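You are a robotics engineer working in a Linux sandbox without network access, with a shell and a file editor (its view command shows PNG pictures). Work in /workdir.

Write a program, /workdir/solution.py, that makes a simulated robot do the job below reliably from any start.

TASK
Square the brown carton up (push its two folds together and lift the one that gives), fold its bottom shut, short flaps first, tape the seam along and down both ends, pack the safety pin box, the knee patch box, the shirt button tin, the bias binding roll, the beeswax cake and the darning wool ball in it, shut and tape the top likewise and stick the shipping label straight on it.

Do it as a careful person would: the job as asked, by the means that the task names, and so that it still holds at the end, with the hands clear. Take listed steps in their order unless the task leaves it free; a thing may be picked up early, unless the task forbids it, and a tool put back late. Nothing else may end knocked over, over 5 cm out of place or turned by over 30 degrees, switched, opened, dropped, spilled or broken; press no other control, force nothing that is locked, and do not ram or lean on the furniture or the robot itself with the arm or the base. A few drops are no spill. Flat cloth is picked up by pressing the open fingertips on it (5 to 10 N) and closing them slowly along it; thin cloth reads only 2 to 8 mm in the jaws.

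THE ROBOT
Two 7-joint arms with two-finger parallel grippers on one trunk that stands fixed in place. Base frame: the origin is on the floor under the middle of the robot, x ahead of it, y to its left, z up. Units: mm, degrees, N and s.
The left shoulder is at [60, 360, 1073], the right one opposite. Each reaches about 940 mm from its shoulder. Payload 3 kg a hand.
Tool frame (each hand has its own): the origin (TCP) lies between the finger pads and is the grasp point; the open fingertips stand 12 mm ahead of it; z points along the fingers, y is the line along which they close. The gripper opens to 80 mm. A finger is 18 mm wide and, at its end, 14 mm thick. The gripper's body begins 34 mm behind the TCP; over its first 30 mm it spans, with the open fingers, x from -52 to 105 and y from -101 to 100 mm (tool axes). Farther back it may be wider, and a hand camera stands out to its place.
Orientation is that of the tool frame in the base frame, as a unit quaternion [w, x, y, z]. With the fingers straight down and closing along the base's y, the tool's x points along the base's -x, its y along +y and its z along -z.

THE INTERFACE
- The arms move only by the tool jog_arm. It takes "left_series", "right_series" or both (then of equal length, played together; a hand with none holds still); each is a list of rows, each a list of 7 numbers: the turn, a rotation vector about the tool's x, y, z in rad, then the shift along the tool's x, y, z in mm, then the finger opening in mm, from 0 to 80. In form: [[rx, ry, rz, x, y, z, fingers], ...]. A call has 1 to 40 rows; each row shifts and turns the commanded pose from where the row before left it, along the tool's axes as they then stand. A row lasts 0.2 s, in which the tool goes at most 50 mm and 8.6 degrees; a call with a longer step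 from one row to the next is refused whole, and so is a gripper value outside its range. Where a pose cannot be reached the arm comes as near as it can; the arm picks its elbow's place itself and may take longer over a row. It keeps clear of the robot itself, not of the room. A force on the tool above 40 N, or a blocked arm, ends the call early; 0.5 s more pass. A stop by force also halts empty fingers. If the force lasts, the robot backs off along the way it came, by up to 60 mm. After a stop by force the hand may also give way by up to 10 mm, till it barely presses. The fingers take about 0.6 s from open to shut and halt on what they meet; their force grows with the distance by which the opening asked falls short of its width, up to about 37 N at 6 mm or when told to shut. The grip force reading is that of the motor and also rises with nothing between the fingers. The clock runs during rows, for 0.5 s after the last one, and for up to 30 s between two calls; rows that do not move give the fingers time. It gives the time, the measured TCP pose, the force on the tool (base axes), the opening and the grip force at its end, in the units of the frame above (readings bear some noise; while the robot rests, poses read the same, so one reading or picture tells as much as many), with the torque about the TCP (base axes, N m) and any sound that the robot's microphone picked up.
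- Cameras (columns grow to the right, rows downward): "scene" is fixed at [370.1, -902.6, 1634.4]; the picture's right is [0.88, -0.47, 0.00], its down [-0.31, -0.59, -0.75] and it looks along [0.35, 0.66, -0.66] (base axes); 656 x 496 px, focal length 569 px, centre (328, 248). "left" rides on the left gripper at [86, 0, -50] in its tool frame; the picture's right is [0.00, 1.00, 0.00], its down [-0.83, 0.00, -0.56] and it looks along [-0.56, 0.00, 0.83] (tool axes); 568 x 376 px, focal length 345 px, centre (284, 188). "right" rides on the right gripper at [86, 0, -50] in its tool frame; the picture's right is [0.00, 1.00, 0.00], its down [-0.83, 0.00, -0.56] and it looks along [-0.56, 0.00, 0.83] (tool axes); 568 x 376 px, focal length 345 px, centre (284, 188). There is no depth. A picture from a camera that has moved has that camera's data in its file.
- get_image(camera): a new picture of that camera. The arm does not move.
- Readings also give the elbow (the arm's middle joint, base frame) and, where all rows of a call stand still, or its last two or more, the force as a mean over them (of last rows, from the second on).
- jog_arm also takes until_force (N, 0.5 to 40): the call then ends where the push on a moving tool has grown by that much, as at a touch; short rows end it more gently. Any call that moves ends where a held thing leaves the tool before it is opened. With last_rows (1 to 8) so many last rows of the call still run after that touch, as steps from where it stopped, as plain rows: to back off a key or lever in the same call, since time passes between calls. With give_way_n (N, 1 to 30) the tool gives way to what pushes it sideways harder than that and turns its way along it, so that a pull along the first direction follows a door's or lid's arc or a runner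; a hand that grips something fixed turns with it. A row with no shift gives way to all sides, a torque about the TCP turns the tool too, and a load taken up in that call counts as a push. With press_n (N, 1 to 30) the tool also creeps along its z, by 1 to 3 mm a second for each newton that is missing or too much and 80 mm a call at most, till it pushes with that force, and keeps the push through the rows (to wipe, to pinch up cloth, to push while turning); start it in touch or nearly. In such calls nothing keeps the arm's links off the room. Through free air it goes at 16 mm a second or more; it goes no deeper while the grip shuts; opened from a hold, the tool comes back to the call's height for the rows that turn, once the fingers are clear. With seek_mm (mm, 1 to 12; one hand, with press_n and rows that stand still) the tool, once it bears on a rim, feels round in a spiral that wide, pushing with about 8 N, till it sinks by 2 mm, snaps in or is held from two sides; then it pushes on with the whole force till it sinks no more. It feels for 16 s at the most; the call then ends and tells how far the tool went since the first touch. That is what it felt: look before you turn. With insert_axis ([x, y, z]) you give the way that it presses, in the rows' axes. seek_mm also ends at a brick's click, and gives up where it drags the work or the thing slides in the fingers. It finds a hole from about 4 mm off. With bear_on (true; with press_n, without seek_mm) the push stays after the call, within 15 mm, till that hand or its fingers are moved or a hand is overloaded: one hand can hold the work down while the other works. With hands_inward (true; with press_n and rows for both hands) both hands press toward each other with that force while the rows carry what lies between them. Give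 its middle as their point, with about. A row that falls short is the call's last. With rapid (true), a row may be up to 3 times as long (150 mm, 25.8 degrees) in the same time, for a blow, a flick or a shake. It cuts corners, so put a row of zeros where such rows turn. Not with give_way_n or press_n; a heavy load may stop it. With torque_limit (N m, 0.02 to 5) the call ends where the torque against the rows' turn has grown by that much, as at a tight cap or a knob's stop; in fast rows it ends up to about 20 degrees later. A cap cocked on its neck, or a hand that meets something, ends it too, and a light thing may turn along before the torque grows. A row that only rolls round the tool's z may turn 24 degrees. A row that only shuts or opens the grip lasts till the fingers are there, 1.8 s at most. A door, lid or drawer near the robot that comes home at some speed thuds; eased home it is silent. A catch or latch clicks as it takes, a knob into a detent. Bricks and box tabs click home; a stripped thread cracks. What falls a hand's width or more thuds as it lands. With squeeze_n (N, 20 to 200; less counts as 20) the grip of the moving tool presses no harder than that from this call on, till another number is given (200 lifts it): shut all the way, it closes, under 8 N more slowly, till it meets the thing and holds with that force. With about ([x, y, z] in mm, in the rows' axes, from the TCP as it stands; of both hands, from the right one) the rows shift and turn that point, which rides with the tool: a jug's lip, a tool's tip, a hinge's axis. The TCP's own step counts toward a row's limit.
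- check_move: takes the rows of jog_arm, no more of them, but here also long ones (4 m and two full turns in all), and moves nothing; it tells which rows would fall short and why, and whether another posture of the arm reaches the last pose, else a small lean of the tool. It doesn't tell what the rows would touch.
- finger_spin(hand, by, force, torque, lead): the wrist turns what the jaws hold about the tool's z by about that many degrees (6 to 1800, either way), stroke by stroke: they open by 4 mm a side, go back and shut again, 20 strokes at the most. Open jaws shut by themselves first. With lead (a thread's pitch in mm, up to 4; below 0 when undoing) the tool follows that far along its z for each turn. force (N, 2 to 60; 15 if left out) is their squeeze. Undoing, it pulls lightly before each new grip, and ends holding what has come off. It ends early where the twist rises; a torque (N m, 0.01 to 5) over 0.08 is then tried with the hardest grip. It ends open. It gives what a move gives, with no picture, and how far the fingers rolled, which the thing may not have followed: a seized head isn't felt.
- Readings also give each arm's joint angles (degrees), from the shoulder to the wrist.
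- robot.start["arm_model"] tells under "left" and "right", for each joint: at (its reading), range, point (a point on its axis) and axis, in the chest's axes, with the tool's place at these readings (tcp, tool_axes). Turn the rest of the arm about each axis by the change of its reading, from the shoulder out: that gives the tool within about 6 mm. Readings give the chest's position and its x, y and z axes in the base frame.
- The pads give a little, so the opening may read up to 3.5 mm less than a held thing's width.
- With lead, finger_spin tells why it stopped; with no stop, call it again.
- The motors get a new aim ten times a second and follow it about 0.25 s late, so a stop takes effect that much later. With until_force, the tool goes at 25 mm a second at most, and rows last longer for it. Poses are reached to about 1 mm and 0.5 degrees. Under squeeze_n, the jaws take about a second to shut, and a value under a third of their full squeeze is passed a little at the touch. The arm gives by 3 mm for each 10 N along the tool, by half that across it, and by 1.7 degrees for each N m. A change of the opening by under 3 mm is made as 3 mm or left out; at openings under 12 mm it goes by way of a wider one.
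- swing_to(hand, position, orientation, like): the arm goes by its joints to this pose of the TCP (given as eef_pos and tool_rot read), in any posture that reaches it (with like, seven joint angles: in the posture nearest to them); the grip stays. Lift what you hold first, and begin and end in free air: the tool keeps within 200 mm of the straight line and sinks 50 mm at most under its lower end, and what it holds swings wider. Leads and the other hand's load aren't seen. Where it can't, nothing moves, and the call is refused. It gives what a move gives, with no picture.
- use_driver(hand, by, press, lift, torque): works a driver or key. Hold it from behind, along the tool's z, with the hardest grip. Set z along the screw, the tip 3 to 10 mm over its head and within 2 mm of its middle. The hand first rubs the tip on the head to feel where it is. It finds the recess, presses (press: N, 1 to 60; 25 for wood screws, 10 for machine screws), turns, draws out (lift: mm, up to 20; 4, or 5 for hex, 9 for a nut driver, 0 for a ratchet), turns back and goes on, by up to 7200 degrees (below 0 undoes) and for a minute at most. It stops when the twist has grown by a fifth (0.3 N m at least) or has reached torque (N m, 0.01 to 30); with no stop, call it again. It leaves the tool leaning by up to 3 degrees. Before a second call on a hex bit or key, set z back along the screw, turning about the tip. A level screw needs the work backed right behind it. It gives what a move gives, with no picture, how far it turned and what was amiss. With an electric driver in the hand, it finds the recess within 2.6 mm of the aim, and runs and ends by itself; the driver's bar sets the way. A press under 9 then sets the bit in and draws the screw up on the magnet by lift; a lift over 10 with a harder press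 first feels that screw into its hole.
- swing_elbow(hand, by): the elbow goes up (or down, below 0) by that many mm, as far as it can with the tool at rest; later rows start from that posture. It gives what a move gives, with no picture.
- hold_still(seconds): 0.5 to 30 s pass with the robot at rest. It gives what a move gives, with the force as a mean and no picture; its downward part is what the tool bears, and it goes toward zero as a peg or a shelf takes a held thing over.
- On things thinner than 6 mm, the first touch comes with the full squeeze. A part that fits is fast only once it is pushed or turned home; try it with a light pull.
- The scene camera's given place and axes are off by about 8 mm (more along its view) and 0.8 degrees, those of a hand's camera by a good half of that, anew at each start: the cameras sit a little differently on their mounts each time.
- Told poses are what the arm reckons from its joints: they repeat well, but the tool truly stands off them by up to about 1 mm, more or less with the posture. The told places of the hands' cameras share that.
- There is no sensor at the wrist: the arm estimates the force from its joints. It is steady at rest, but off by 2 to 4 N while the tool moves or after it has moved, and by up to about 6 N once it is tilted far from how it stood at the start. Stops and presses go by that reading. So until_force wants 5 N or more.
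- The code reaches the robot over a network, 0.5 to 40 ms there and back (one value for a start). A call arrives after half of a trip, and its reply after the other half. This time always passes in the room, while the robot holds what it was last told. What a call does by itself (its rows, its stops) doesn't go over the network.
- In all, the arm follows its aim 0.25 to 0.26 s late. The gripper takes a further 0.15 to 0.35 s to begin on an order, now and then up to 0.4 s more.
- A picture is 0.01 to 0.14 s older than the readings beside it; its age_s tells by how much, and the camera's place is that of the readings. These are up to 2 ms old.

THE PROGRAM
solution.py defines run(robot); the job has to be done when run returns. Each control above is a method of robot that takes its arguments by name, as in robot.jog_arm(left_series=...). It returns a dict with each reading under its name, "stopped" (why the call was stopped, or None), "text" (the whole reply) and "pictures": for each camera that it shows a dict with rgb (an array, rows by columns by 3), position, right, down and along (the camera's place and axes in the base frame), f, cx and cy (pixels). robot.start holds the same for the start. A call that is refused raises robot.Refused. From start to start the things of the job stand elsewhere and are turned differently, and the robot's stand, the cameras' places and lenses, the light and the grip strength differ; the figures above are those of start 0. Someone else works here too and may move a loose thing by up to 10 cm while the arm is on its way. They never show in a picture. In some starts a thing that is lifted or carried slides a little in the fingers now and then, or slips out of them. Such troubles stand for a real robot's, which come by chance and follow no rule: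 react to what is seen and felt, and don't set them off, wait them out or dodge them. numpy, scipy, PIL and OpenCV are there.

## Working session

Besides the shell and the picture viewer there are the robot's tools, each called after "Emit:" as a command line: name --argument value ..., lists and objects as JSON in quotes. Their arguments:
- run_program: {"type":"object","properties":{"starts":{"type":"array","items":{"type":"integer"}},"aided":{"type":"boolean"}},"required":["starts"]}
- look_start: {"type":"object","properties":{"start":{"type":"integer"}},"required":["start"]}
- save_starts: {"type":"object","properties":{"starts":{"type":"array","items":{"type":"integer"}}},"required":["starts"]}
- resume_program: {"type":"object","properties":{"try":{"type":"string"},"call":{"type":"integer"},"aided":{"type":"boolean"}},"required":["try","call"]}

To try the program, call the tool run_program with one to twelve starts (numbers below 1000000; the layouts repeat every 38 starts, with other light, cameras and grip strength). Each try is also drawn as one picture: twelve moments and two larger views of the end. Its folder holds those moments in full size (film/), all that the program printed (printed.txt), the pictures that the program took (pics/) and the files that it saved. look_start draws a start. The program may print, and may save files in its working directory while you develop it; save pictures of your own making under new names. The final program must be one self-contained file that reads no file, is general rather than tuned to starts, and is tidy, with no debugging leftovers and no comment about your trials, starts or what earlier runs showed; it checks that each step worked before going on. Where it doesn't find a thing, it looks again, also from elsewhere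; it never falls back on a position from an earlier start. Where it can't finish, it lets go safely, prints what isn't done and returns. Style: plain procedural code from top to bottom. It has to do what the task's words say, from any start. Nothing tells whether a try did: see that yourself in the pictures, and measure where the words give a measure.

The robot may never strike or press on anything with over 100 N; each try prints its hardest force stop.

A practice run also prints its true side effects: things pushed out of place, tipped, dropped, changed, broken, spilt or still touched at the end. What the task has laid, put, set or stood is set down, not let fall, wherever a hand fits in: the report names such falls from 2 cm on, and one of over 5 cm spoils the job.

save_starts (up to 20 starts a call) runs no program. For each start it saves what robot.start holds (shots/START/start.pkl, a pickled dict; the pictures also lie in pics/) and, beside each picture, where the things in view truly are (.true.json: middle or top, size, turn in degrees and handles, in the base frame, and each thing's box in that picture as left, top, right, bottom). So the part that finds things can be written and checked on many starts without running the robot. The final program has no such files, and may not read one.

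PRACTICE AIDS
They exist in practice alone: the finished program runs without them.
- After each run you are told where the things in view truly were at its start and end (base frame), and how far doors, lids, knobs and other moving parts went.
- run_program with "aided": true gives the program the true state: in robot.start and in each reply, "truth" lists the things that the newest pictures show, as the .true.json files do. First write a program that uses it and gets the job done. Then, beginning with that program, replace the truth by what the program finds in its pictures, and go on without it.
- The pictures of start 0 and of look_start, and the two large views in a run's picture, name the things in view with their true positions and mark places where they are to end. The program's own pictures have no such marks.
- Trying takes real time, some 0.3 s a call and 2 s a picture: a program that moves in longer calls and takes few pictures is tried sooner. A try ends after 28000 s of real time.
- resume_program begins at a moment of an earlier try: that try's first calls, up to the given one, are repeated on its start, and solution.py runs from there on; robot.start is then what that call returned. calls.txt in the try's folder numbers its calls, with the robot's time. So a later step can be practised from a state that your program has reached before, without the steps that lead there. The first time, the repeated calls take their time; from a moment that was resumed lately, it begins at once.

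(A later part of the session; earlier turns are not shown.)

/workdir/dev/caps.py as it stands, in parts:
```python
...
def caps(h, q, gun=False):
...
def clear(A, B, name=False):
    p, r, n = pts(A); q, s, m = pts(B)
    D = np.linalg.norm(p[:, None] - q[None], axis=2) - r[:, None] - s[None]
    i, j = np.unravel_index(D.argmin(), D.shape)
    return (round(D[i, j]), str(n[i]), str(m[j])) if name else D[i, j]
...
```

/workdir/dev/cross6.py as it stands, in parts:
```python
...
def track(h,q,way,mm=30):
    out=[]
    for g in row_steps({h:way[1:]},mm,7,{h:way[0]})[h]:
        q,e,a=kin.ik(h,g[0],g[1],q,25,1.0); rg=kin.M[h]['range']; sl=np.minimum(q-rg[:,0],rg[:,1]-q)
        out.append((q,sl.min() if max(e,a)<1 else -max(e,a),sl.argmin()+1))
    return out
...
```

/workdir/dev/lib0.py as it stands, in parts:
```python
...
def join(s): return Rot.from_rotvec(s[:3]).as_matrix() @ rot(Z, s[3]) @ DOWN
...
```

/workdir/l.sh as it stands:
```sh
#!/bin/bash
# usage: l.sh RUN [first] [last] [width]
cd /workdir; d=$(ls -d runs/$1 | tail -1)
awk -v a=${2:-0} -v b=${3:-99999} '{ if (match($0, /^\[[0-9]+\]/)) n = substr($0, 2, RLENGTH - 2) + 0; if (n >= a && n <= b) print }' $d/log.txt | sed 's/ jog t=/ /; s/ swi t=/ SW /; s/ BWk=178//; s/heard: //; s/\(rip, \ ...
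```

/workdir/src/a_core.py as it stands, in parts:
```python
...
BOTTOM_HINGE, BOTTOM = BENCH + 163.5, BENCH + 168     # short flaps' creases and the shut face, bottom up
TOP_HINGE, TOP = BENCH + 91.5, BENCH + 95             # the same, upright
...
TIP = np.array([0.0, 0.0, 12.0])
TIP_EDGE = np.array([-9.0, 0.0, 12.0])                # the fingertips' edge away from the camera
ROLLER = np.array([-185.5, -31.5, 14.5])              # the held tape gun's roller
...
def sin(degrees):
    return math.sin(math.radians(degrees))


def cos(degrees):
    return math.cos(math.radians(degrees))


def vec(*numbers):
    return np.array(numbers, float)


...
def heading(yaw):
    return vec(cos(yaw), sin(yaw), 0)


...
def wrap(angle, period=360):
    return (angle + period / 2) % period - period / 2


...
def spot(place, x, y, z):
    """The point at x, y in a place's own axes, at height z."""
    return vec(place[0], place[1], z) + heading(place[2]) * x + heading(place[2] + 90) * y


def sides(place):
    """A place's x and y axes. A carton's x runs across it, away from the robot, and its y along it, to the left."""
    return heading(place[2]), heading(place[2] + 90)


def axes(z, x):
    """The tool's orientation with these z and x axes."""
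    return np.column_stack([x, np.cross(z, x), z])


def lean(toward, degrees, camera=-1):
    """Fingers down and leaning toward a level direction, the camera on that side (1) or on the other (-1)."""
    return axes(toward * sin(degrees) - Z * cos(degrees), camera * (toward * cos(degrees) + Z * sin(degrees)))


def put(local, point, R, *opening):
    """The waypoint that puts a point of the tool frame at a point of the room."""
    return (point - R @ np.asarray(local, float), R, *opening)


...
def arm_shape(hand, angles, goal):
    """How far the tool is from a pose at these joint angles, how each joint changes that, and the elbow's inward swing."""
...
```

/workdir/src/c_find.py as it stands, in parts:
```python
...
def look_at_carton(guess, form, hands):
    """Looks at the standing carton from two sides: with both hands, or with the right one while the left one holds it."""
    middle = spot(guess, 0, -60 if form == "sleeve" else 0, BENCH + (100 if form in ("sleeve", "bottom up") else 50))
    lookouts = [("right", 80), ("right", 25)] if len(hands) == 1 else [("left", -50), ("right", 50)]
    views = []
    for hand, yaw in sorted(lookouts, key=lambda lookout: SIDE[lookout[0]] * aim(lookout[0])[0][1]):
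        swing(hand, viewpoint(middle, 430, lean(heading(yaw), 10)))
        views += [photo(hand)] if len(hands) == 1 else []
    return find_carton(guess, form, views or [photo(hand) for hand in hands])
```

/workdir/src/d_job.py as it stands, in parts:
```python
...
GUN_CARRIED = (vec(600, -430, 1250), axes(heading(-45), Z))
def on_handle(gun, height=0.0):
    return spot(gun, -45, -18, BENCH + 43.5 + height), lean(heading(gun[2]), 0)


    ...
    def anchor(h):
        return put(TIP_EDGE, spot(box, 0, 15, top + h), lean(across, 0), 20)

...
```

```bash
cd /workdir && sed -i 's/\[("right", 80), ("right", 25)\]/[("right", 95), ("right", 50)]/' src/c_find.py && cat dev/layouts.py | head -30; OMP_NUM_THREADS=1 python3 dev/dry.py "[5]" -100 tape_seam square_up 2>&1 | head -60 | cut -c1-200; cat dev/cross10.py; sed -n 1,200p dev/caps.py
```

```text
import json, glob, numpy as np, math
def things(s):
    T = {}
    for f in sorted(glob.glob(f'/workdir/shots/{s}/pics/*.true.json')):
        for t in json.load(open(f))['things']: T.setdefault(t['name'], t)
    return T
def rect(c, size, yaw):
    u = np.array([math.cos(math.radians(yaw)), math.sin(math.radians(yaw))]); w = np.array([-u[1], u[0]])
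    return np.array([np.array(c[:2]) + u*a*size[0]/2 + w*b*size[1]/2 for a, b in ((-1,-1),(1,-1),(1,1),(-1,1))])
ITEMS = ["safety pin box", "knee patch box", "shirt button tin", "bias binding roll", "beeswax cake", "darning wool ball"]
if __name__ == '__main__':
    import cv2
    W = np.full((5*250, 8*200, 3), 255, np.uint8)
    for s in range(38):
        T = things(s); ox, oy = s % 8 * 200, s // 8 * 250
        px = lambda P: np.array([[ox + 100 - (p[1]+50)/7, oy + 200 - (p[0]-300)/7*1.0] for p in P]).astype(np.int32)
        c = T.get('brown carton')
        if c:
            u = np.array([math.cos(math.radians(c['yaw'])), math.sin(math.radians(c['yaw']))])
            cv2.polylines(W, [px(rect(np.array(c['centre'][:2]) + 75*u, (370, 242), c['yaw']))], True, (30, 80, 160), 1)
        for n, col in (('teal tape gun', (128,128,0)), ('order tray', (0,120,255)), ('shipping label', (0,0,0))) + tuple((i, (0,0,255)) for i in ITEMS):
            if n in T: cv2.polylines(W, [px(rect(T[n]['centre'], T[n]['size'], T[n]['yaw']))], True, col, 1)
        for y in (360, -360): cv2.circle(W, tuple(px([(60, y)])[0]), 3, (0,0,0), -1)
        cv2.circle(W, tuple(px([(660, 0)])[0]), 2, (255,0,0), -1)
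        cv2.putText(W, str(s), (ox+5, oy+100), 0, 0.5, (0,0,0))
        g = T.get('teal tape gun'); lb = T.get('shipping label')
        its = np.array([T[i]['centre'] for i in ITEMS if i in T])
        print(s, c and (c['centre'][:2], c['yaw']), 'gun', g and (g['centre'][:2], g['yaw']), 'label', lb and (lb['centre'][:2], lb['yaw']), 'items', len(its), its[:, :2].min(0), its[:, :2].max(0))
    cv2.imwrite('/tmp/m.png', W[60:])
   square_up:125@open_sle swing r [ 547. -400. 1063.] [ -2.  -9.  -0. 130.  -7.  61. -73.] 0
   square_up:126@open_sle swing l [ 662.    2. 1061.] [ 29.  27.   0.  83.   8.  68. -80.] 0
   tape_seam:406@tape_bot r [ 584. -269. 1276.] q[  10.  -27.   -1.  135. -150.   20.  -39.] e-1
   tape_seam:407@tape_bot r [ 584. -215. 1188.] q[  15.  -21.    3.  143. -147.   36.  -31.] e1
   tape_seam:409@tape_bot r [ 584. -204. 1188.] q[  15.  -20.    4.  142. -145.   36.  -33.] e2
   tape_seam:410@tape_bot r [ 584. -196. 1247.] q[  14.  -23.    5.  137. -138.   29.  -41.] e2
   tape_seam:412@tape_bot r [ 585. -177. 1247.] q[  14.  -22.    7.  136. -135.   31.  -45.] e3
   tape_seam:413@tape_bot r [ 585. -149. 1248.] q[  14.  -20.   10.  134. -131.   33.  -50.] e4
   tape_seam:417@tape_bot l [ 594.    4. 1099.] q[ 31.  10.  -1. 105.  21.  57. -71.] e0
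   tape_seam:418@tape_bot l [ 560.  500. 1278.] q[   7.   -2.  -29.   90.   18.   99. -111.] e-1
   tape_seam:419@tape_bot swing l [ 560.  500. 1278.] [-123.   44.  128.  116.  -39.   70.   12.] -50
   tape_seam:420@tape_bot r [ 588.  164. 1188.] q[  29.   20.   30.  101. -115.   67. -114.] e-11
   tape_seam:423@tape_bot r [ 588.  222. 1086.] q[  38.   36.   27.   92. -120.   74. -145.] e-15
   tape_seam:424@tape_bot l [ 591.  -55. 1080.] q[-114.  -26.  145.   86.   15.   72.   29.] e15
   tape_seam:425@tape_bot l [ 591.  -55. 1061.] q[-114.  -27.  145.   88.   16.   70.   28.] e16
   tape_seam:428@tape_bot r [ 588.  240. 1078.] q[  39.   40.   27.   88. -120.   75. -146.] e-17
   tape_seam:429@tape_bot r [ 588.  234. 1080.] q[  39.   39.   27.   89. -120.   75. -144.] e-16
   tape_seam:430@tape_bot r [ 588.  226. 1086.] q[  37.   37.   28.   91. -120.   74. -134.] e-16
   tape_seam:431@tape_bot r [ 588.  213. 1089.] q[  35.   35.   28.   94. -120.   74. -124.] e-16
   tape_seam:432@tape_bot r [ 588.  213. 1089.] q[  35.   35.   28.   94. -120.   74. -124.] e-16
   tape_seam:433@tape_bot r [ 588.  224. 1089.] q[  36.   37.   29.   92. -120.   75. -126.] e-17
   tape_seam:434@tape_bot l [ 591.  -55. 1080.] q[-114.  -26.  145.   86.   15.   72.   29.] e15
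   tape_seam:435@tape_bot l [ 560.  500. 1278.] q[-120.   47.  127.  116.  -42.   72.   15.] e-54
   tape_seam:436@tape_bot r [ 588.  199. 1275.] q[  29.   23.   34.   88. -111.   67. -114.] e-14
   tape_seam:438@tape_bot r [ 584. -206. 1303.] q[   8.  -26.    7.  131. -134.   21.  -61.] e4
   tape_seam:406@tape_top r [ 584. -269. 1203.] q[   9.  -24.    2.  142. -157.   30.  -29.] e1
   tape_seam:407@tape_top r [ 584. -215. 1115.] q[  13.  -15.    7.  147. -151.   46.  -24.] e2
   tape_seam:409@tape_top r [ 584. -204. 1115.] q[  14.  -14.    8.  147. -149.   47.  -25.] e2
   tape_seam:410@tape_top r [ 584. -196. 1174.] q[  13.  -19.    8.  143. -145.   38.  -31.] e3
   tape_seam:412@tape_top r [ 585. -177. 1174.] q[  14.  -18.    9.  142. -142.   40.  -35.] e3
   tape_seam:413@tape_top r [ 585. -149. 1175.] q[  15.  -16.   12.  140. -137.   41.  -41.] e4
   tape_seam:417@tape_top l [ 594.    4. 1027.] q[ 27.  14.   4. 110.  22.  48. -74.] e-1
   tape_seam:418@tape_top l [ 560.  500. 1205.] q[   1.   -4.  -23.  103.   17.   88. -114.] e-2
   tape_seam:419@tape_top swing l [ 560.  500. 1205.] [-110.   65.  122.  124.  -62.   76.   25.] -73
   tape_seam:420@tape_top r [ 588.  164. 1115.] q[  32.   25.   28.  103. -119.   71. -107.] e-12
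   tape_seam:423@tape_top r [ 588.  222. 1014.] q[  40.   42.   23.   92. -122.   76. -139.] e-15
   tape_seam:424@tape_top l [ 591.  -55. 1007.] q[-10.  43.  63.  91. -40.  71.  60.] e-39
   tape_seam:425@tape_top l [591. -55. 988.] q[-10.  44.  62.  92. -41.  69.  61.] e-39
   tape_seam:428@tape_top r [ 588.  240. 1005.] q[  42.   46.   23.   87. -122.   77. -140.] e-17
   tape_seam:429@tape_top r [ 588.  234. 1007.] q[  41.   45.   24.   88. -122.   77. -138.] e-16
   tape_seam:430@tape_top r [ 588.  226. 1013.] q[  40.   43.   25.   91. -123.   77. -129.] e-17
   tape_seam:431@tape_top r [ 588.  213. 1016.] q[  38.   41.   25.   94. -123.   77. -119.] e-16
   tape_seam:432@tape_top r [ 588.  213. 1016.] q[  38.   41.   25.   94. -123.   77. -119.] e-16
   tape_seam:433@tape_top r [ 588.  224. 1016.] q[  39.   43.   26.   91. -123.   77. -120.] e-17
   tape_seam:434@tape_top l [ 591.  -55. 1007.] q[-10.  43.  63.  91. -40.  71.  60.] e-39
   tape_seam:435@tape_top l [ 560.  500. 1205.] q[-114.   59.  121.  125.  -56.   71.   22.] e-66
   tape_seam:436@tape_top r [ 588.  199. 1202.] q[  31.   25.   32.   93. -115.   69. -107.] e-14
   tape_seam:438@tape_top r [ 584. -206. 1230.] q[   9.  -23.    9.  138. -143.   30.  -50.] e4
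5 484 [600. -70.  -0.] [ 600. -110.   55.];  
from cross6 import *
def solve(h,goal,e,seed):
    def f(q):
        miss,_,sw=arm_shape(h,q,goal); return np.r_[miss,wrap(sw-e)/2]
    fit=least_squares(f,seed,max_nfev=40); return fit.x if np.linalg.norm(fit.fun)<2 else None
for box,top in (((667,-110,-4),BOTTOM),((600,-120,-4),TOP),((600,-70,0),TOP)):
    b=vec(*box); across,along=sides(b)
    roller=lambda a,h,p: put(ROLLER,spot(b,0,a,top+h),axes(across,along*cos(p)+Z*sin(p)))
    print(box,top)
    for psi,deg,a in ((0,0,15),(-45,15,30),(-90,20,30)):
      for er in (-60,-40,-15,20,45):
        qr=solve('right',roller(120,-52,20),er,vec(40,40,20,95,-120,75,-120)); C=CP.caps('right',qr,True); row=[]
        for el in (-40,-20,0,20):
            ql=solve('left',put(TIP,spot(b,0,a,top),lean(heading(b[2]+psi),deg)),el,vec(20,40,20,90,-10,60,50+psi))
            row.append('-' if ql is None else '%4d %s/%s'%CP.clear(CP.caps('left',ql),C,True))
        print(' ',psi,deg,'er',er,qr[4:5],round(kin.fk('right',qr)[2][3][2]),*row)
from kin import *
exec(open('/workdir/dev/lib0.py').read())
def caps(h, q, gun=False):
    t, T, P, A = fk(h, q); L = lambda *v: t + T @ vec(*v)
    S_, E, W = P[1], P[3], P[5]
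    up = A[2] * np.sign(A[2] @ (E - S_)); fo = A[4] * np.sign(A[4] @ (W - E)); s = -A[5]
    E = E - A[3] * ((E - S_) @ A[3]); W = P[4] + fo * ((W - P[4]) @ fo); S_ = vec(60, 360 if h == 'left' else -360, 1073)
    out = {'upper': (S_, S_ + up * 250, 62), 'upper2': (S_ + up * 250, E, 58), 'elbow': (E - A[3] * 55, E + A[3] * 55, 58), 'fore0': (E, W - fo * 310, 58), 'fore1': (W - fo * 310, W - fo * 220, 57),
           'fore2': (W - fo * 210 + s * 45, W - fo * 50 + s * 85, 32), 'wrist': (W - s * 10, W + s * 75, 52), 'link6': (W, L(0, 0, -207), 48),
           'link7': (L(0, 0, -245), L(0, 0, -135), 45), 'body': (L(0, -75, -68), L(0, 75, -68), 33), 'cam': (L(20, 0, -85), L(90, 0, -65), 24), 'fing': (L(0, -40, -10), L(0, 40, -10), 18)}
    if gun: out.update(handle=(L(95, 0, 14), L(-180, -30, 14), 22), roll=(L(-80, 26, 14), L(-80, 26, 15), 58))
    return out
_s = np.linspace(0, 1, 12)[:, None]
def pts(c):
    return np.concatenate([a + (b - a) * _s for a, b, r in c.values()]), np.repeat([r for a, b, r in c.values()], 12), np.repeat(list(c), 12)
def clear(A, B, name=False):
    p, r, n = pts(A); q, s, m = pts(B)
    D = np.linalg.norm(p[:, None] - q[None], axis=2) - r[:, None] - s[None]
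    i, j = np.unravel_index(D.argmin(), D.shape)
    return (round(D[i, j]), str(n[i]), str(m[j])) if name else D[i, j]
if __name__ == '__main__':
    import vis, glob
    for run, ns in (('030', (93, 95, 96, 97, 98)), ('031', (104, 105)), ('058', range(264, 280)), ('041', (149,))):
        st = pickle.load(open(f'../runs/{run}_start8/states.pkl', 'rb'))
        for n in ns:
            if n in st:
                r = pickle.loads(st[n])[2]; q = {h: np.array(r[h + '_joint angles']) for h in HANDS}
                print(run, n, clear(caps('left', q['left']), caps('right', q['right']), True), r['right_ft_force'], 'leant' in r['text'], 'meet' in r['text'])
    st = pickle.load(open(f'../runs/058_start8/states.pkl', 'rb')); r = pickle.loads(st[max(st)])[2]
    c = vis.load(sorted(glob.glob('../runs/058_start8/pics/*_scene.png'))[-1]); im = cv2.resize(c['rgb'], None, fx=2, fy=2); ov = im.copy()
    for h, col in (('left', (255, 0, 0)), ('right', (0, 0, 255))):
        p, rr, n = pts(caps(h, np.array(r[h + '_joint angles']), h == 'right'))
        for x, k in zip(p[::2], rr[::2]):
            d = (x - c['position']) @ c['along']; u = vis.project(c, x) * 2
            cv2.circle(ov, (int(u[0]), int(u[1])), int(2 * k * c['f'] / d), col, 1)
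    vis.save((im * .5 + ov * .5).astype(np.uint8)[:800, :900], '/tmp/m.png')
```

```bash
cd /workdir/dev && cat cross6.py; OMP_NUM_THREADS=1 python3 cross10.py | grep -v -e "^  -45" -e "^  -90"; sed -n 1,60p kin.py; cd ..; ./l.sh 080_start5 0 999 220 | grep -E "tape_seam" | tail -32 | cut -c1-220 | grep -E "SW|1022|1021|meet|TROUBLE"
```

```text
import sys; sys.path.insert(0,'/workdir/dev')
from dry import *
r=Fake(0,layout(0)); begin(r)
def track(h,q,way,mm=30):
    out=[]
    for g in row_steps({h:way[1:]},mm,7,{h:way[0]})[h]:
        q,e,a=kin.ik(h,g[0],g[1],q,25,1.0); rg=kin.M[h]['range']; sl=np.minimum(q-rg[:,0],rg[:,1]-q)
        out.append((q,sl.min() if max(e,a)<1 else -max(e,a),sl.argmin()+1))
    return out
def best(h,way,e):
    c=[(min(x[1] for x in track(h,q,way,60)) - abs(wrap(arm_shape(h,q,way[0])[2]-e))/3,tuple(q)) for q in postures(h,way[0],e)]
    return np.array(max(c)[1]) if c else None
WORKS=[(600,-120,-4),(667,-110,-4),(600,-10,5),(667,30,10)]
def right_track(box,top,er):
    across,along=sides(box); gun=vec(box[0]+50,box[1]-370,0)
    roller=lambda a,h,p: put(ROLLER,spot(box,0,a,top+h),axes(across,along*cos(p)+Z*sin(p)))
    w0=[on_handle(gun,190),on_handle(gun,0),on_handle(gun,220),GUN_CARRIED,roller(-200,40,80),roller(-150,-48,85),roller(-120,-48,85),roller(-80,12,80)]
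    w1=[w0[-1],roller(0,11,55),roller(100,10,35),roller(108,10,0)]; w2=[w1[-1],roller(125,0,0),roller(120,-52,20)]; w3=[w2[-1],roller(129,-52,47),roller(165,70,47),roller(0,70,55),roller(-170,70,70)]
    q=best('right',w0+w1+w2+w3,er); T=[]
    if q is None: return None
    for w in (w0,w1,w2,w3): T.append(track('right',q,w)); q=T[-1][-1][0]
    return T
if __name__=='__main__':
    R={}
    for er in (0,-20,-40,-60):
        for box in WORKS:
            for top in (TOP,BOTTOM):
                T=R[er,box,top]=right_track(vec(*box),top,er)
                if T is None: print(er,box,top,None); continue
                A=sum(T,[]); m=min(A,key=lambda x:x[1]); C=[CP.caps('right',x[0]) for x in A]
                print(er,box,top,f"slack {m[1]:.0f} j{m[2]}",T[0][0][0],T[2][-1][0],'elbow',kin.fk('right',T[2][-1][0])[2][3],'low',round(min(min(a[2],b[2])-rr for c in C[20:] for k,(a,b,rr) in c.items() if k not in('fing','body','cam'))))
    pickle.dump(R,open('/tmp/R.pkl','wb'))
(667, -110, -4) 1048.0
  0 0 er -60 [-154.] 1184  -16 fore1/wrist    0 fore1/wrist    8 fore1/fore2    5 fore2/fore2
  0 0 er -40 [-139.] 1236  -26 fore1/wrist  -18 fore1/fore2  -18 fore2/fore2  -28 fore2/fore2
  0 0 er -15 [-121.] 1271  -37 fore1/fore2  -34 fore1/fore2  -41 fore1/fore2  -57 fore1/fore2
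  0 0 er 20 [-97.] 1265  -39 fore1/fore2  -32 fore1/fore2  -37 fore1/fore2  -55 fore1/fore2
  0 0 er 45 [-76.] 1226  -33 fore1/wrist  -20 fore1/fore2  -21 fore0/fore2  -44 fore0/fore2
(600, -120, -4) 975.0
  0 0 er -60 [-156.] 1173   -5 wrist/fore1  -15 wrist/fore1  -24 wrist/fore1  -30 wrist/fore1
  0 0 er -40 [-140.] 1235   -2 wrist/fore1  -14 fore2/fore1  -29 fore2/fore2  -46 fore2/fore1
  0 0 er -15 [-122.] 1278   13 fore2/fore2    1 fore2/fore2  -20 fore2/fore2  -46 fore2/fore1
  0 0 er 20 [-99.] 1271   26 body/roll   26 body/roll   15 fore1/fore2  -20 fore1/fore2
  0 0 er 45 [-81.] 1223   26 body/roll   26 body/roll   14 elbow/fore2  -27 elbow/fore1
(600, -70, 0) 975.0
  0 0 er -60 [-156.] 1166   10 wrist/fore2   -1 wrist/fore1  -11 wrist/fore1  -15 wrist/fore1
  0 0 er -40 [-140.] 1224   12 wrist/fore1    3 fore2/fore1  -12 fore2/fore1  -30 fore2/fore1
  0 0 er -15 [-122.] 1265   26 body/roll   20 fore2/fore2    1 fore2/fore2  -28 fore2/fore1
  0 0 er 20 [-99.] 1258   26 body/roll   26 body/roll   26 body/roll    2 fore1/fore2
  0 0 er 45 [-80.] 1213   26 body/roll   26 body/roll   26 body/roll   -6 elbow/fore1
import math, pickle
import numpy as np
from scipy.spatial.transform import Rotation as Rot
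_st = pickle.load(open('/workdir/shots/0/start.pkl','rb'))
MODEL = _st['arm_model']; CHEST = np.array([0,0,1073.0])
M = {h: {k: np.array(v, float) for k, v in MODEL[h].items()} for h in MODEL}
for h in M:
    M[h]['axis'] /= np.linalg.norm(M[h]['axis'], axis=1)[:, None]
    a = M[h]['axis']
    M[h]['K'] = np.array([[[0,-v[2],v[1]],[v[2],0,-v[0]],[-v[1],v[0],0]] for v in a])
    M[h]['KK'] = M[h]['K'] @ M[h]['K']
def fk(h, q):
    m = M[h]; d = np.radians(q - m['at'])
    Rs = np.eye(3) + np.sin(d)[:,None,None]*m['K'] + (1-np.cos(d))[:,None,None]*m['KK']
    R = np.eye(3); t = CHEST.copy(); P = np.empty((7,3)); A = np.empty((7,3))
    for i in range(7):
        P[i] = R @ m['point'][i] + t; A[i] = R @ m['axis'][i]
        R = R @ Rs[i]; t = P[i] - R @ m['point'][i]
    return R @ m['tcp'] + t, R @ m['tool_axes'].T, P, A
def rotvec(E):
    v = np.array([E[2,1]-E[1,2], E[0,2]-E[2,0], E[1,0]-E[0,1]])/2
    s = np.linalg.norm(v); c = (np.trace(E)-1)/2
    if s < 1e-6: return v if c > 0 else Rot.from_matrix(E).as_rotvec()
    return v/s*math.atan2(s,c)
def ik(h, p, R, q0, iters=60, margin=3.0, centre=0.0):
    m = M[h]; lo = m['range'][:,0]+margin; hi = m['range'][:,1]-margin
    q = np.clip(np.array(q0,float), lo, hi); mid = (lo+hi)/2
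    for it in range(iters):
        t, T, P, A = fk(h, q)
        e = np.r_[(p-t)/300, rotvec(R @ T.T)]
        n = np.linalg.norm(e)
        if n < 5e-4 and (centre == 0 or it > 15): break
        J = np.vstack([np.cross(A, t-P).T/300, A.T])
        if n > 0.4: e = e*0.4/n
        free = np.ones(7)
        for _ in range(2):
            Jf = J*free
            Ji = Jf.T @ np.linalg.inv(Jf @ Jf.T + 1e-3*np.eye(6))
            dq = Ji @ e
            if centre and it < iters - 8:
                g = -centre*free*((q-mid)/(hi-lo)*2)**5
                dq += g - Ji @ (Jf @ g)
            qn = q + np.degrees(dq)
            bad = ((qn < lo) & (q <= lo+1e-6)) | ((qn > hi) & (q >= hi-1e-6))
            if not bad.any(): break
            free[bad] = 0
        q = np.clip(qn, lo, hi)
    t, T, P, A = fk(h, q)
    return q, np.linalg.norm(p-t), math.degrees(np.linalg.norm(rotvec(R @ T.T)))
HOME = {h: M[h]['at'].copy() for h in M}
def slack(h, q):
    r = M[h]['range']; return float(np.minimum(q-r[:,0], r[:,1]-q).min())
def ik_any(h, p, R, n=12, seed=0):
    rng = np.random.default_rng(seed); out = []
    r = M[h]['range']
    for i in range(n):
        q0 = HOME[h] if i == 0 else HOME[h] + rng.normal(0, 1, 7)*[50,30,60,30,70,40,90]
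        q, e, a = ik(h, p, R, q0, centre=0.3)
        if e < 1 and a < 0.5: out.append(q)
    return out
[100] tape_seam:1017 SW 216 |l 680,520,1278.1 F=1.5,-1.7,-1.4 g=35.5 |r 589,-156,1250.6 F=-4.2,2.0,6.0 g=21.9 q=-19,0,2,96,8,60,-18
[102] tape_seam:1021 225 |r 558,216,1090.6 F=-3.1,4.0,1.8 g=21.9
[103] tape_seam:1022 231 |l 586,-63,1080.3 F=0.2,-2.0,-0.7 g=19.6 |r 557,215,1090.6 F=-3.9,3.2,2.7 g=21.9
[326] tape_seam:1017 SW 706 |l 680,520,1204.9 F=0.6,-1.7,-2.2 g=36.3 q=-11,0,-5,106,9,50,-20 C[673, -67, 927]/-89/89 
[328] tape_seam:1021 715 |r 579,225,1018.6 F=-2.8,1.2,0.6 g=21.9 <rip>
[329] tape_seam:1022 719 |l 571,18,1173.8 F=2.0,-2.1,-1.7 g=36.3 <left hand out of reach, approached as far as the arm can: row 17 (row 17: the arm would meet the other arm; short by 18.0 mm and 0.0 degrees)>
TROUBLE a pose was out of reach ['tape_top:1227', 'tape_seam:1022', 'move:202']
```

```bash
cd /workdir/dev && cat > cross11.py <<'EOF'
from cross6 import *
from multiprocessing import Pool
def solve(h,goal,e,seed):
    def f(q):
        miss,_,sw=arm_shape(h,q,goal); return np.r_[miss,wrap(sw-e)/2]
    fit=least_squares(f,seed,max_nfev=40); return fit.x if np.linalg.norm(fit.fun)<2 else None
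def rt(box,top,er):
    across,along=sides(box); gun=vec(box[0]+50,box[1]-370,0)
    roller=lambda a,h,p: put(ROLLER,spot(box,0,a,top+h),axes(across,along*cos(p)+Z*sin(p)))
    w0=[on_handle(gun,190),on_handle(gun,0),on_handle(gun,220),GUN_CARRIED,roller(-200,40,80),roller(-150,-48,85),roller(-120,-48,85),roller(-80,12,80)]
    w1=[w0[-1],roller(0,11,55),roller(100,10,35),roller(108,10,0)]; w2=[w1[-1],roller(125,0,0),roller(120,-52,20)]; w3=[w2[-1],roller(129,-52,47),roller(165,70,47),roller(0,70,55),roller(-170,70,70)]
    q=solve('right',w0[0],er,vec(er*2.5,20,-er*2.5,110,0,70,-10)); T=[]
    if q is None: return None
    for w in (w0,w1,w2,w3): T.append(track('right',q,w)); q=T[-1][-1][0]
    return T
WK=[(592,-120),(659,-110),(592,-60),(592,-12),(659,-12),(620,42)]
def job(a):
    er,dy=a; out=[]
    for x,y in WK:
        box=vec(x,y,np.interp(y,(-110,50),(-4,10))+4+dy); across,along=sides(box)
        for top in (TOP,BOTTOM):
            T=rt(box,top,er)
            if T is None: out.append('none'); continue
            A=sum(T,[]); m=min(A,key=lambda x:x[1]); qr=T[2][-1][0]
            e2=arm_shape('right',qr,(vec(0,0,0),np.eye(3)))[2]
            ql=solve('left',put(TIP_EDGE,spot(box,0,15,top),lean(across,0)),-25,vec(20,40,20,90,-10,60,50))
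            c=min(CP.clear(CP.caps('left',ql),CP.caps('right',x[0],True)) for x in T[2][::2]) if ql is not None else -99
            qs=solve('left',put(TIP,spot(box,-7,70,top+4),lean(-along,20)),0,vec(30,10,0,105,20,57,-70))
            c0=min(CP.clear(CP.caps('left',qs),CP.caps('right',x[0],True)) for x in T[0][-12::2])
            out.append(f"{m[1]:3.0f}j{m[2]} e{e2:3.0f} c{c:3.0f}/{c0:3.0f}")
    return f"er {er} dyaw {dy}\n   top "+' | '.join(out[::2])+'\n   bot '+' | '.join(out[1::2])
if __name__=='__main__':
    print(WK)
    for s in Pool(2).map(job,[(er,dy) for er in (0,20,40) for dy in (0,8,16)]): print(s)
EOF
time OMP_NUM_THREADS=1 python3 cross11.py
```

```text
[(592, -120), (659, -110), (592, -60), (592, -12), (659, -12), (620, 42)]
er 0 dyaw 0
   top   1j5 e 11 c 18/ 58 |  -2j5 e 28 c 18/ 56 |   1j5 e -7 c 18/ 56 |   1j5 e -5 c 18/ 56 |  -2j5 e 46 c 18/ 55 |   1j5 e 43 c 18/ 54
   bot   2j5 e-13 c  7/ 64 |   1j5 e -9 c-20/ 61 |   4j5 e-15 c 18/ 63 |   4j5 e-14 c 18/ 63 |   1j5 e -3 c 18/ 61 |   1j5 e-11 c 18/ 61
er 0 dyaw 8
   top -52j1 e-67 c-13/ 72 | -62j1 e-67 c-23/ 68 | -142j1 e-68 c-41/ 70 | -270j1 e-101 c-64/ 70 | -237j1 e-66 c-76/ 68 | -264j5 e-38 c 18/ 60
   bot   1j5 e 15 c 18/ 79 | -50j1 e-70 c-12/ 74 |   1j5 e 20 c 18/ 78 |   1j5 e 31 c 18/ 78 | -485j1 e-65 c-56/ 75 | -272j1 e  8 c 18/ 77
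er 0 dyaw 16
   top -33j1 e-61 c  3/ 88 | -40j1 e-60 c -3/ 84 | -62j1 e-64 c-20/ 87 | -203j1 e-58 c-49/ 88 | -134j1 e-84 c-57/ 85 | -207j1 e-61 c-71/ 86
   bot   1j5 e 26 c 18/ 84 | -23j1 e-66 c 11/ 84 | -124j1 e-66 c-28/ 84 | -239j1 e-68 c-48/ 84 | -226j1 e-72 c-91/ 84 | -59j1 e 38 c 18/ 84
er 20 dyaw 0
   top -275j6 e 96 c 18/  9 |  -2j5 e 28 c 18/ 56 | -287j1 e-74 c-64/ 56 | -399j1 e-80 c-79/ 56 | -348j1 e-89 c-81/ 55 | -637j1 e-85 c-81/ 54
   bot -294j6 e 87 c 18/112 |   8j5 e 34 c-12/ 61 | -81j1 e 42 c 18/ 63 |  -6j1 e 37 c 18/ 63 | -239j1 e 45 c 18/ 61 | -128j1 e 35 c 18/ 61
er 20 dyaw 8
   top -435j1 e-67 c-13/ 65 | -62j1 e-67 c-23/ 68 | -142j1 e-68 c-41/ 66 | -270j1 e-101 c-64/ 67 | -333j1 e-101 c-76/ 68 | -151j5 e-52 c 18/ 60
   bot -248j4 e 89 c 18/103 | -50j1 e-70 c-12/ 74 | -22j1 e 49 c 18/ 73 | -21j1 e 37 c 18/ 75 | -421j1 e-108 c-80/ 71 | -162j1 e 68 c 18/ 74
er 20 dyaw 16
   top -331j6 e 92 c 18/137 | -40j1 e-60 c -3/ 84 | -240j1 e-64 c-20/224 | -212j1 e-66 c-67/ 57 | -134j1 e-84 c-57/ 85 | -207j1 e-74 c-78/ 86
   bot -366j1 e 87 c 18/143 | -23j1 e-66 c 11/ 84 | -180j1 e 42 c 18/218 | -238j1 e-68 c-48/ 57 | -227j1 e-70 c-92/ 84 | -59j1 e 38 c 18/ 84
er 40 dyaw 0
   top -261j4 e-70 c-21/ 58 | -297j1 e-70 c-36/ 56 | -508j6 e-74 c-64/ 56 | -208j6 e 88 c 18/ 53 | -273j1 e 96 c 18/ 67 | -707j1 e-91 c-83/ 54
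   bot -194j6 e 87 c 18/ 94 | -275j6 e 88 c 18/ 79 | -257j6 e 87 c 18/ 73 | -323j6 e 86 c 18/106 | -205j1 e 87 c 18/ 61 | -297j1 e 86 c 18/ 77
er 40 dyaw 8
   top -472j1 e-67 c-13/ 65 | -357j6 e 95 c 18/ 66 | -343j6 e 95 c 18/ 16 | -506j1 e 95 c 18/ 20 | -186j6 e 96 c 18/ 65 | -251j6 e 95 c 18/ 66
   bot -292j1 e 89 c 18/ 75 | -264j6 e 88 c 18/ 87 | -381j6 e 88 c 18/124 | -249j1 e 89 c 18/154 | -161j1 e 88 c 18/ 73 | -654j6 e 88 c 18/ 75
er 40 dyaw 16
   top -440j1 e 92 c 18/109 | -241j6 e 90 c 18/ 96 | -324j6 e 91 c 18/116 | -290j1 e 90 c 18/ 85 | -176j1 e 89 c 18/ 97 | -263j1 e 88 c 18/ 79
   bot -367j1 e 87 c 18/143 | -194j6 e 86 c 18/ 84 | -345j1 e 87 c 18/198 | -291j1 e 87 c 18/ 93 | -206j1 e 86 c 18/ 85 | -155j6 e 86 c 18/ 98
real	0m9.317s
user	0m16.215s
sys	0m0.264s
```

```bash
cd /workdir/dev && cat > cross12.py <<'EOF'
from cross11 import *
CASES=[]
for x,y in WK[:5]:
    for top in (TOP,BOTTOM):
        box=vec(x,y,np.interp(y,(-110,50),(-4,10))+(4 if top==BOTTOM else 1)); T=rt(box,top,0)
        CASES.append((box,top,[CP.caps('right',t[0],True) for t in (T[1][-6],T[1][-1],T[2][-1])],CP.caps('right',T[3][8][0],True)))
LO=np.array([540,380,150,0,-50,-55, -60,120,0, -60,0,110,0]); HI=np.array([760,600,270,45,20,-15, 40,270,45, 40,110,220,45])
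def ev(p,verbose=False):
    sx,sy,sz,sd,sh,e,x1,h1,d1,x2,a2,h2,d2=p; worst=[]
    for box,top,C,Cup in CASES:
        across=sides(box)[0]; anchor=lambda h: put(TIP_EDGE,spot(box,0,15,top+h),lean(across,0))
        way=[(vec(sx,sy,top+sz),lean(heading(sh),sd)),(spot(box,x1,250,top+h1),lean(X,d1)),(spot(box,x2,a2,top+h2),lean(X,d2)),anchor(70),anchor(0)]
        q=solve('left',way[0],e,vec(-90,25,90,95,-20,70,0))
        if q is None or q[1]<0: return -200
        T=track('left',q,way,45); L=[CP.caps('left',t[0]) for t in T]
        c=min(CP.clear(l,C[1]) for l in L); cf=CP.clear(L[-1],C[2]); w=min(CP.clear(L[0],C[0]),CP.clear(L[0],Cup))
        j2=min(t[0][1] for t in T); sl=min(t[1] for t in T)
        s=min(c,cf+15*(x2<999)*0,w-10,3*(j2-8),2*sl-6); worst.append(min(s,20)+(12 if box[0]>650 and box[1]<-100 else 0))
        if verbose: print(box,top,f"path {c:.0f} final {cf:.0f} wait {w:.0f} j2 {j2:.0f} slack {sl:.0f}",q,T[-1][0],round(arm_shape('left',T[-1][0],way[-1])[2]))
    return min(worst)+np.mean(worst)
if __name__=='__main__':
    rng=np.random.default_rng(0); mu=np.array([680,500,200,25,-10,-35,-20,220,20,-10,50,180,15.]); sd=(HI-LO)/4
    with Pool(2) as P:
        for it in range(7):
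            S=np.clip(mu+sd*rng.normal(size=(50,len(mu))),LO,HI); v=np.array(P.map(ev,S)); o=np.argsort(-v)[:9]
            mu,sd=S[o].mean(0),0.7*S[o].std(0)+0.3*sd; print(it,v[o[:4]],mu,flush=True)
    print(S[o[0]]); ev(np.round(mu),True)
EOF
time OMP_NUM_THREADS=1 python3 cross12.py
```

```text
0 [ -12. -155. -168. -194.] [703. 470. 198.  23.  -3. -39. -14. 213.  10.  -4.  56. 173.  13.]
1 [ -48. -114. -120. -121.] [706. 432. 203.  24.   0. -46. -11. 223.   6.  -3.  69. 157.  12.]
2 [-8. -8. -8. -9.] [700. 432. 200.  25.   8. -45.   1. 225.   3.   3.  54. 142.  13.]
3 [-1. -7. -7. -8.] [705. 442. 197.  21.   6. -47.   6. 228.   3.   2.  59. 149.   9.]
4 [6. 3. 1. 0.] [711. 444. 197.  22.   4. -46.  10. 227.   3.   7.  60. 160.  10.]
5 [ 3. -0. -5. -6.] [710. 447. 196.  22.   2. -46.  18. 225.   2.  10.  48. 163.  10.]
6 [ 2. -0. -0. -3.] [708. 448. 205.  21.   2. -45.  21. 225.   2.   9.  51. 172.   8.]
[706. 470. 212.  19.   8. -43.   8. 222.   4.  16.  31. 183.  13.]
[ 592. -120.   -3.] 975.0 path 17 final 16 wait 129 j2 29 slack 49 [-82.  39.  93. 100. -46.  64.  21.] [ -3.  50.  63.  84. -45.  74.  62.] -44
[ 592. -120.    0.] 1048.0 path 13 final 14 wait 136 j2 26 slack 53 [-79.  36.  95.  90. -42.  72.  18.] [ -2.  46.  65.  78. -42.  81.  63.] -44
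[ 659. -110.   -3.] 975.0 path -4 final -5 wait 102 j2 34 slack 41 [-82.  39.  93. 100. -46.  64.  21.] [  2.  58.  62.  68. -50.  80.  55.] -50
[ 659. -110.    0.] 1048.0 path -31 final -29 wait 104 j2 31 slack 31 [-79.  36.  95.  90. -42.  72.  18.] [  5.  56.  64.  60. -48.  88.  56.] -51
[592. -60.   1.] 975.0 path 18 final 27 wait 93 j2 26 slack 56 [-82.  39.  93. 100. -46.  64.  21.] [-12.  43.  64.  96. -41.  68.  63.] -39
[592. -60.   4.] 1048.0 path 18 final 27 wait 88 j2 22 slack 56 [-79.  36.  95.  90. -42.  72.  18.] [-13.  38.  66.  91. -36.  75.  63.] -37
[592. -12.   6.] 975.0 path 18 final 27 wait 55 j2 21 slack 56 [-82.  39.  93. 100. -46.  64.  21.] [-19.  36.  64. 104. -36.  64.  63.] -33
[592. -12.   9.] 1048.0 path 18 final 27 wait 50 j2 16 slack 53 [-79.  36.  95.  90. -42.  72.  18.] [-20.  30.  66.  99. -29.  70.  62.] -29
[659. -12.   6.] 975.0 path 18 final 27 wait 29 j2 32 slack 50 [-82.  39.  93. 100. -46.  64.  21.] [-15.  49.  64.  88. -45.  72.  61.] -43
[659. -12.   9.] 1048.0 path 15 final 17 wait 43 j2 29 slack 54 [-79.  36.  95.  90. -42.  72.  18.] [-15.  45.  67.  82. -41.  80.  61.] -43
real	1m27.338s
user	2m21.530s
sys	0m14.258s
```

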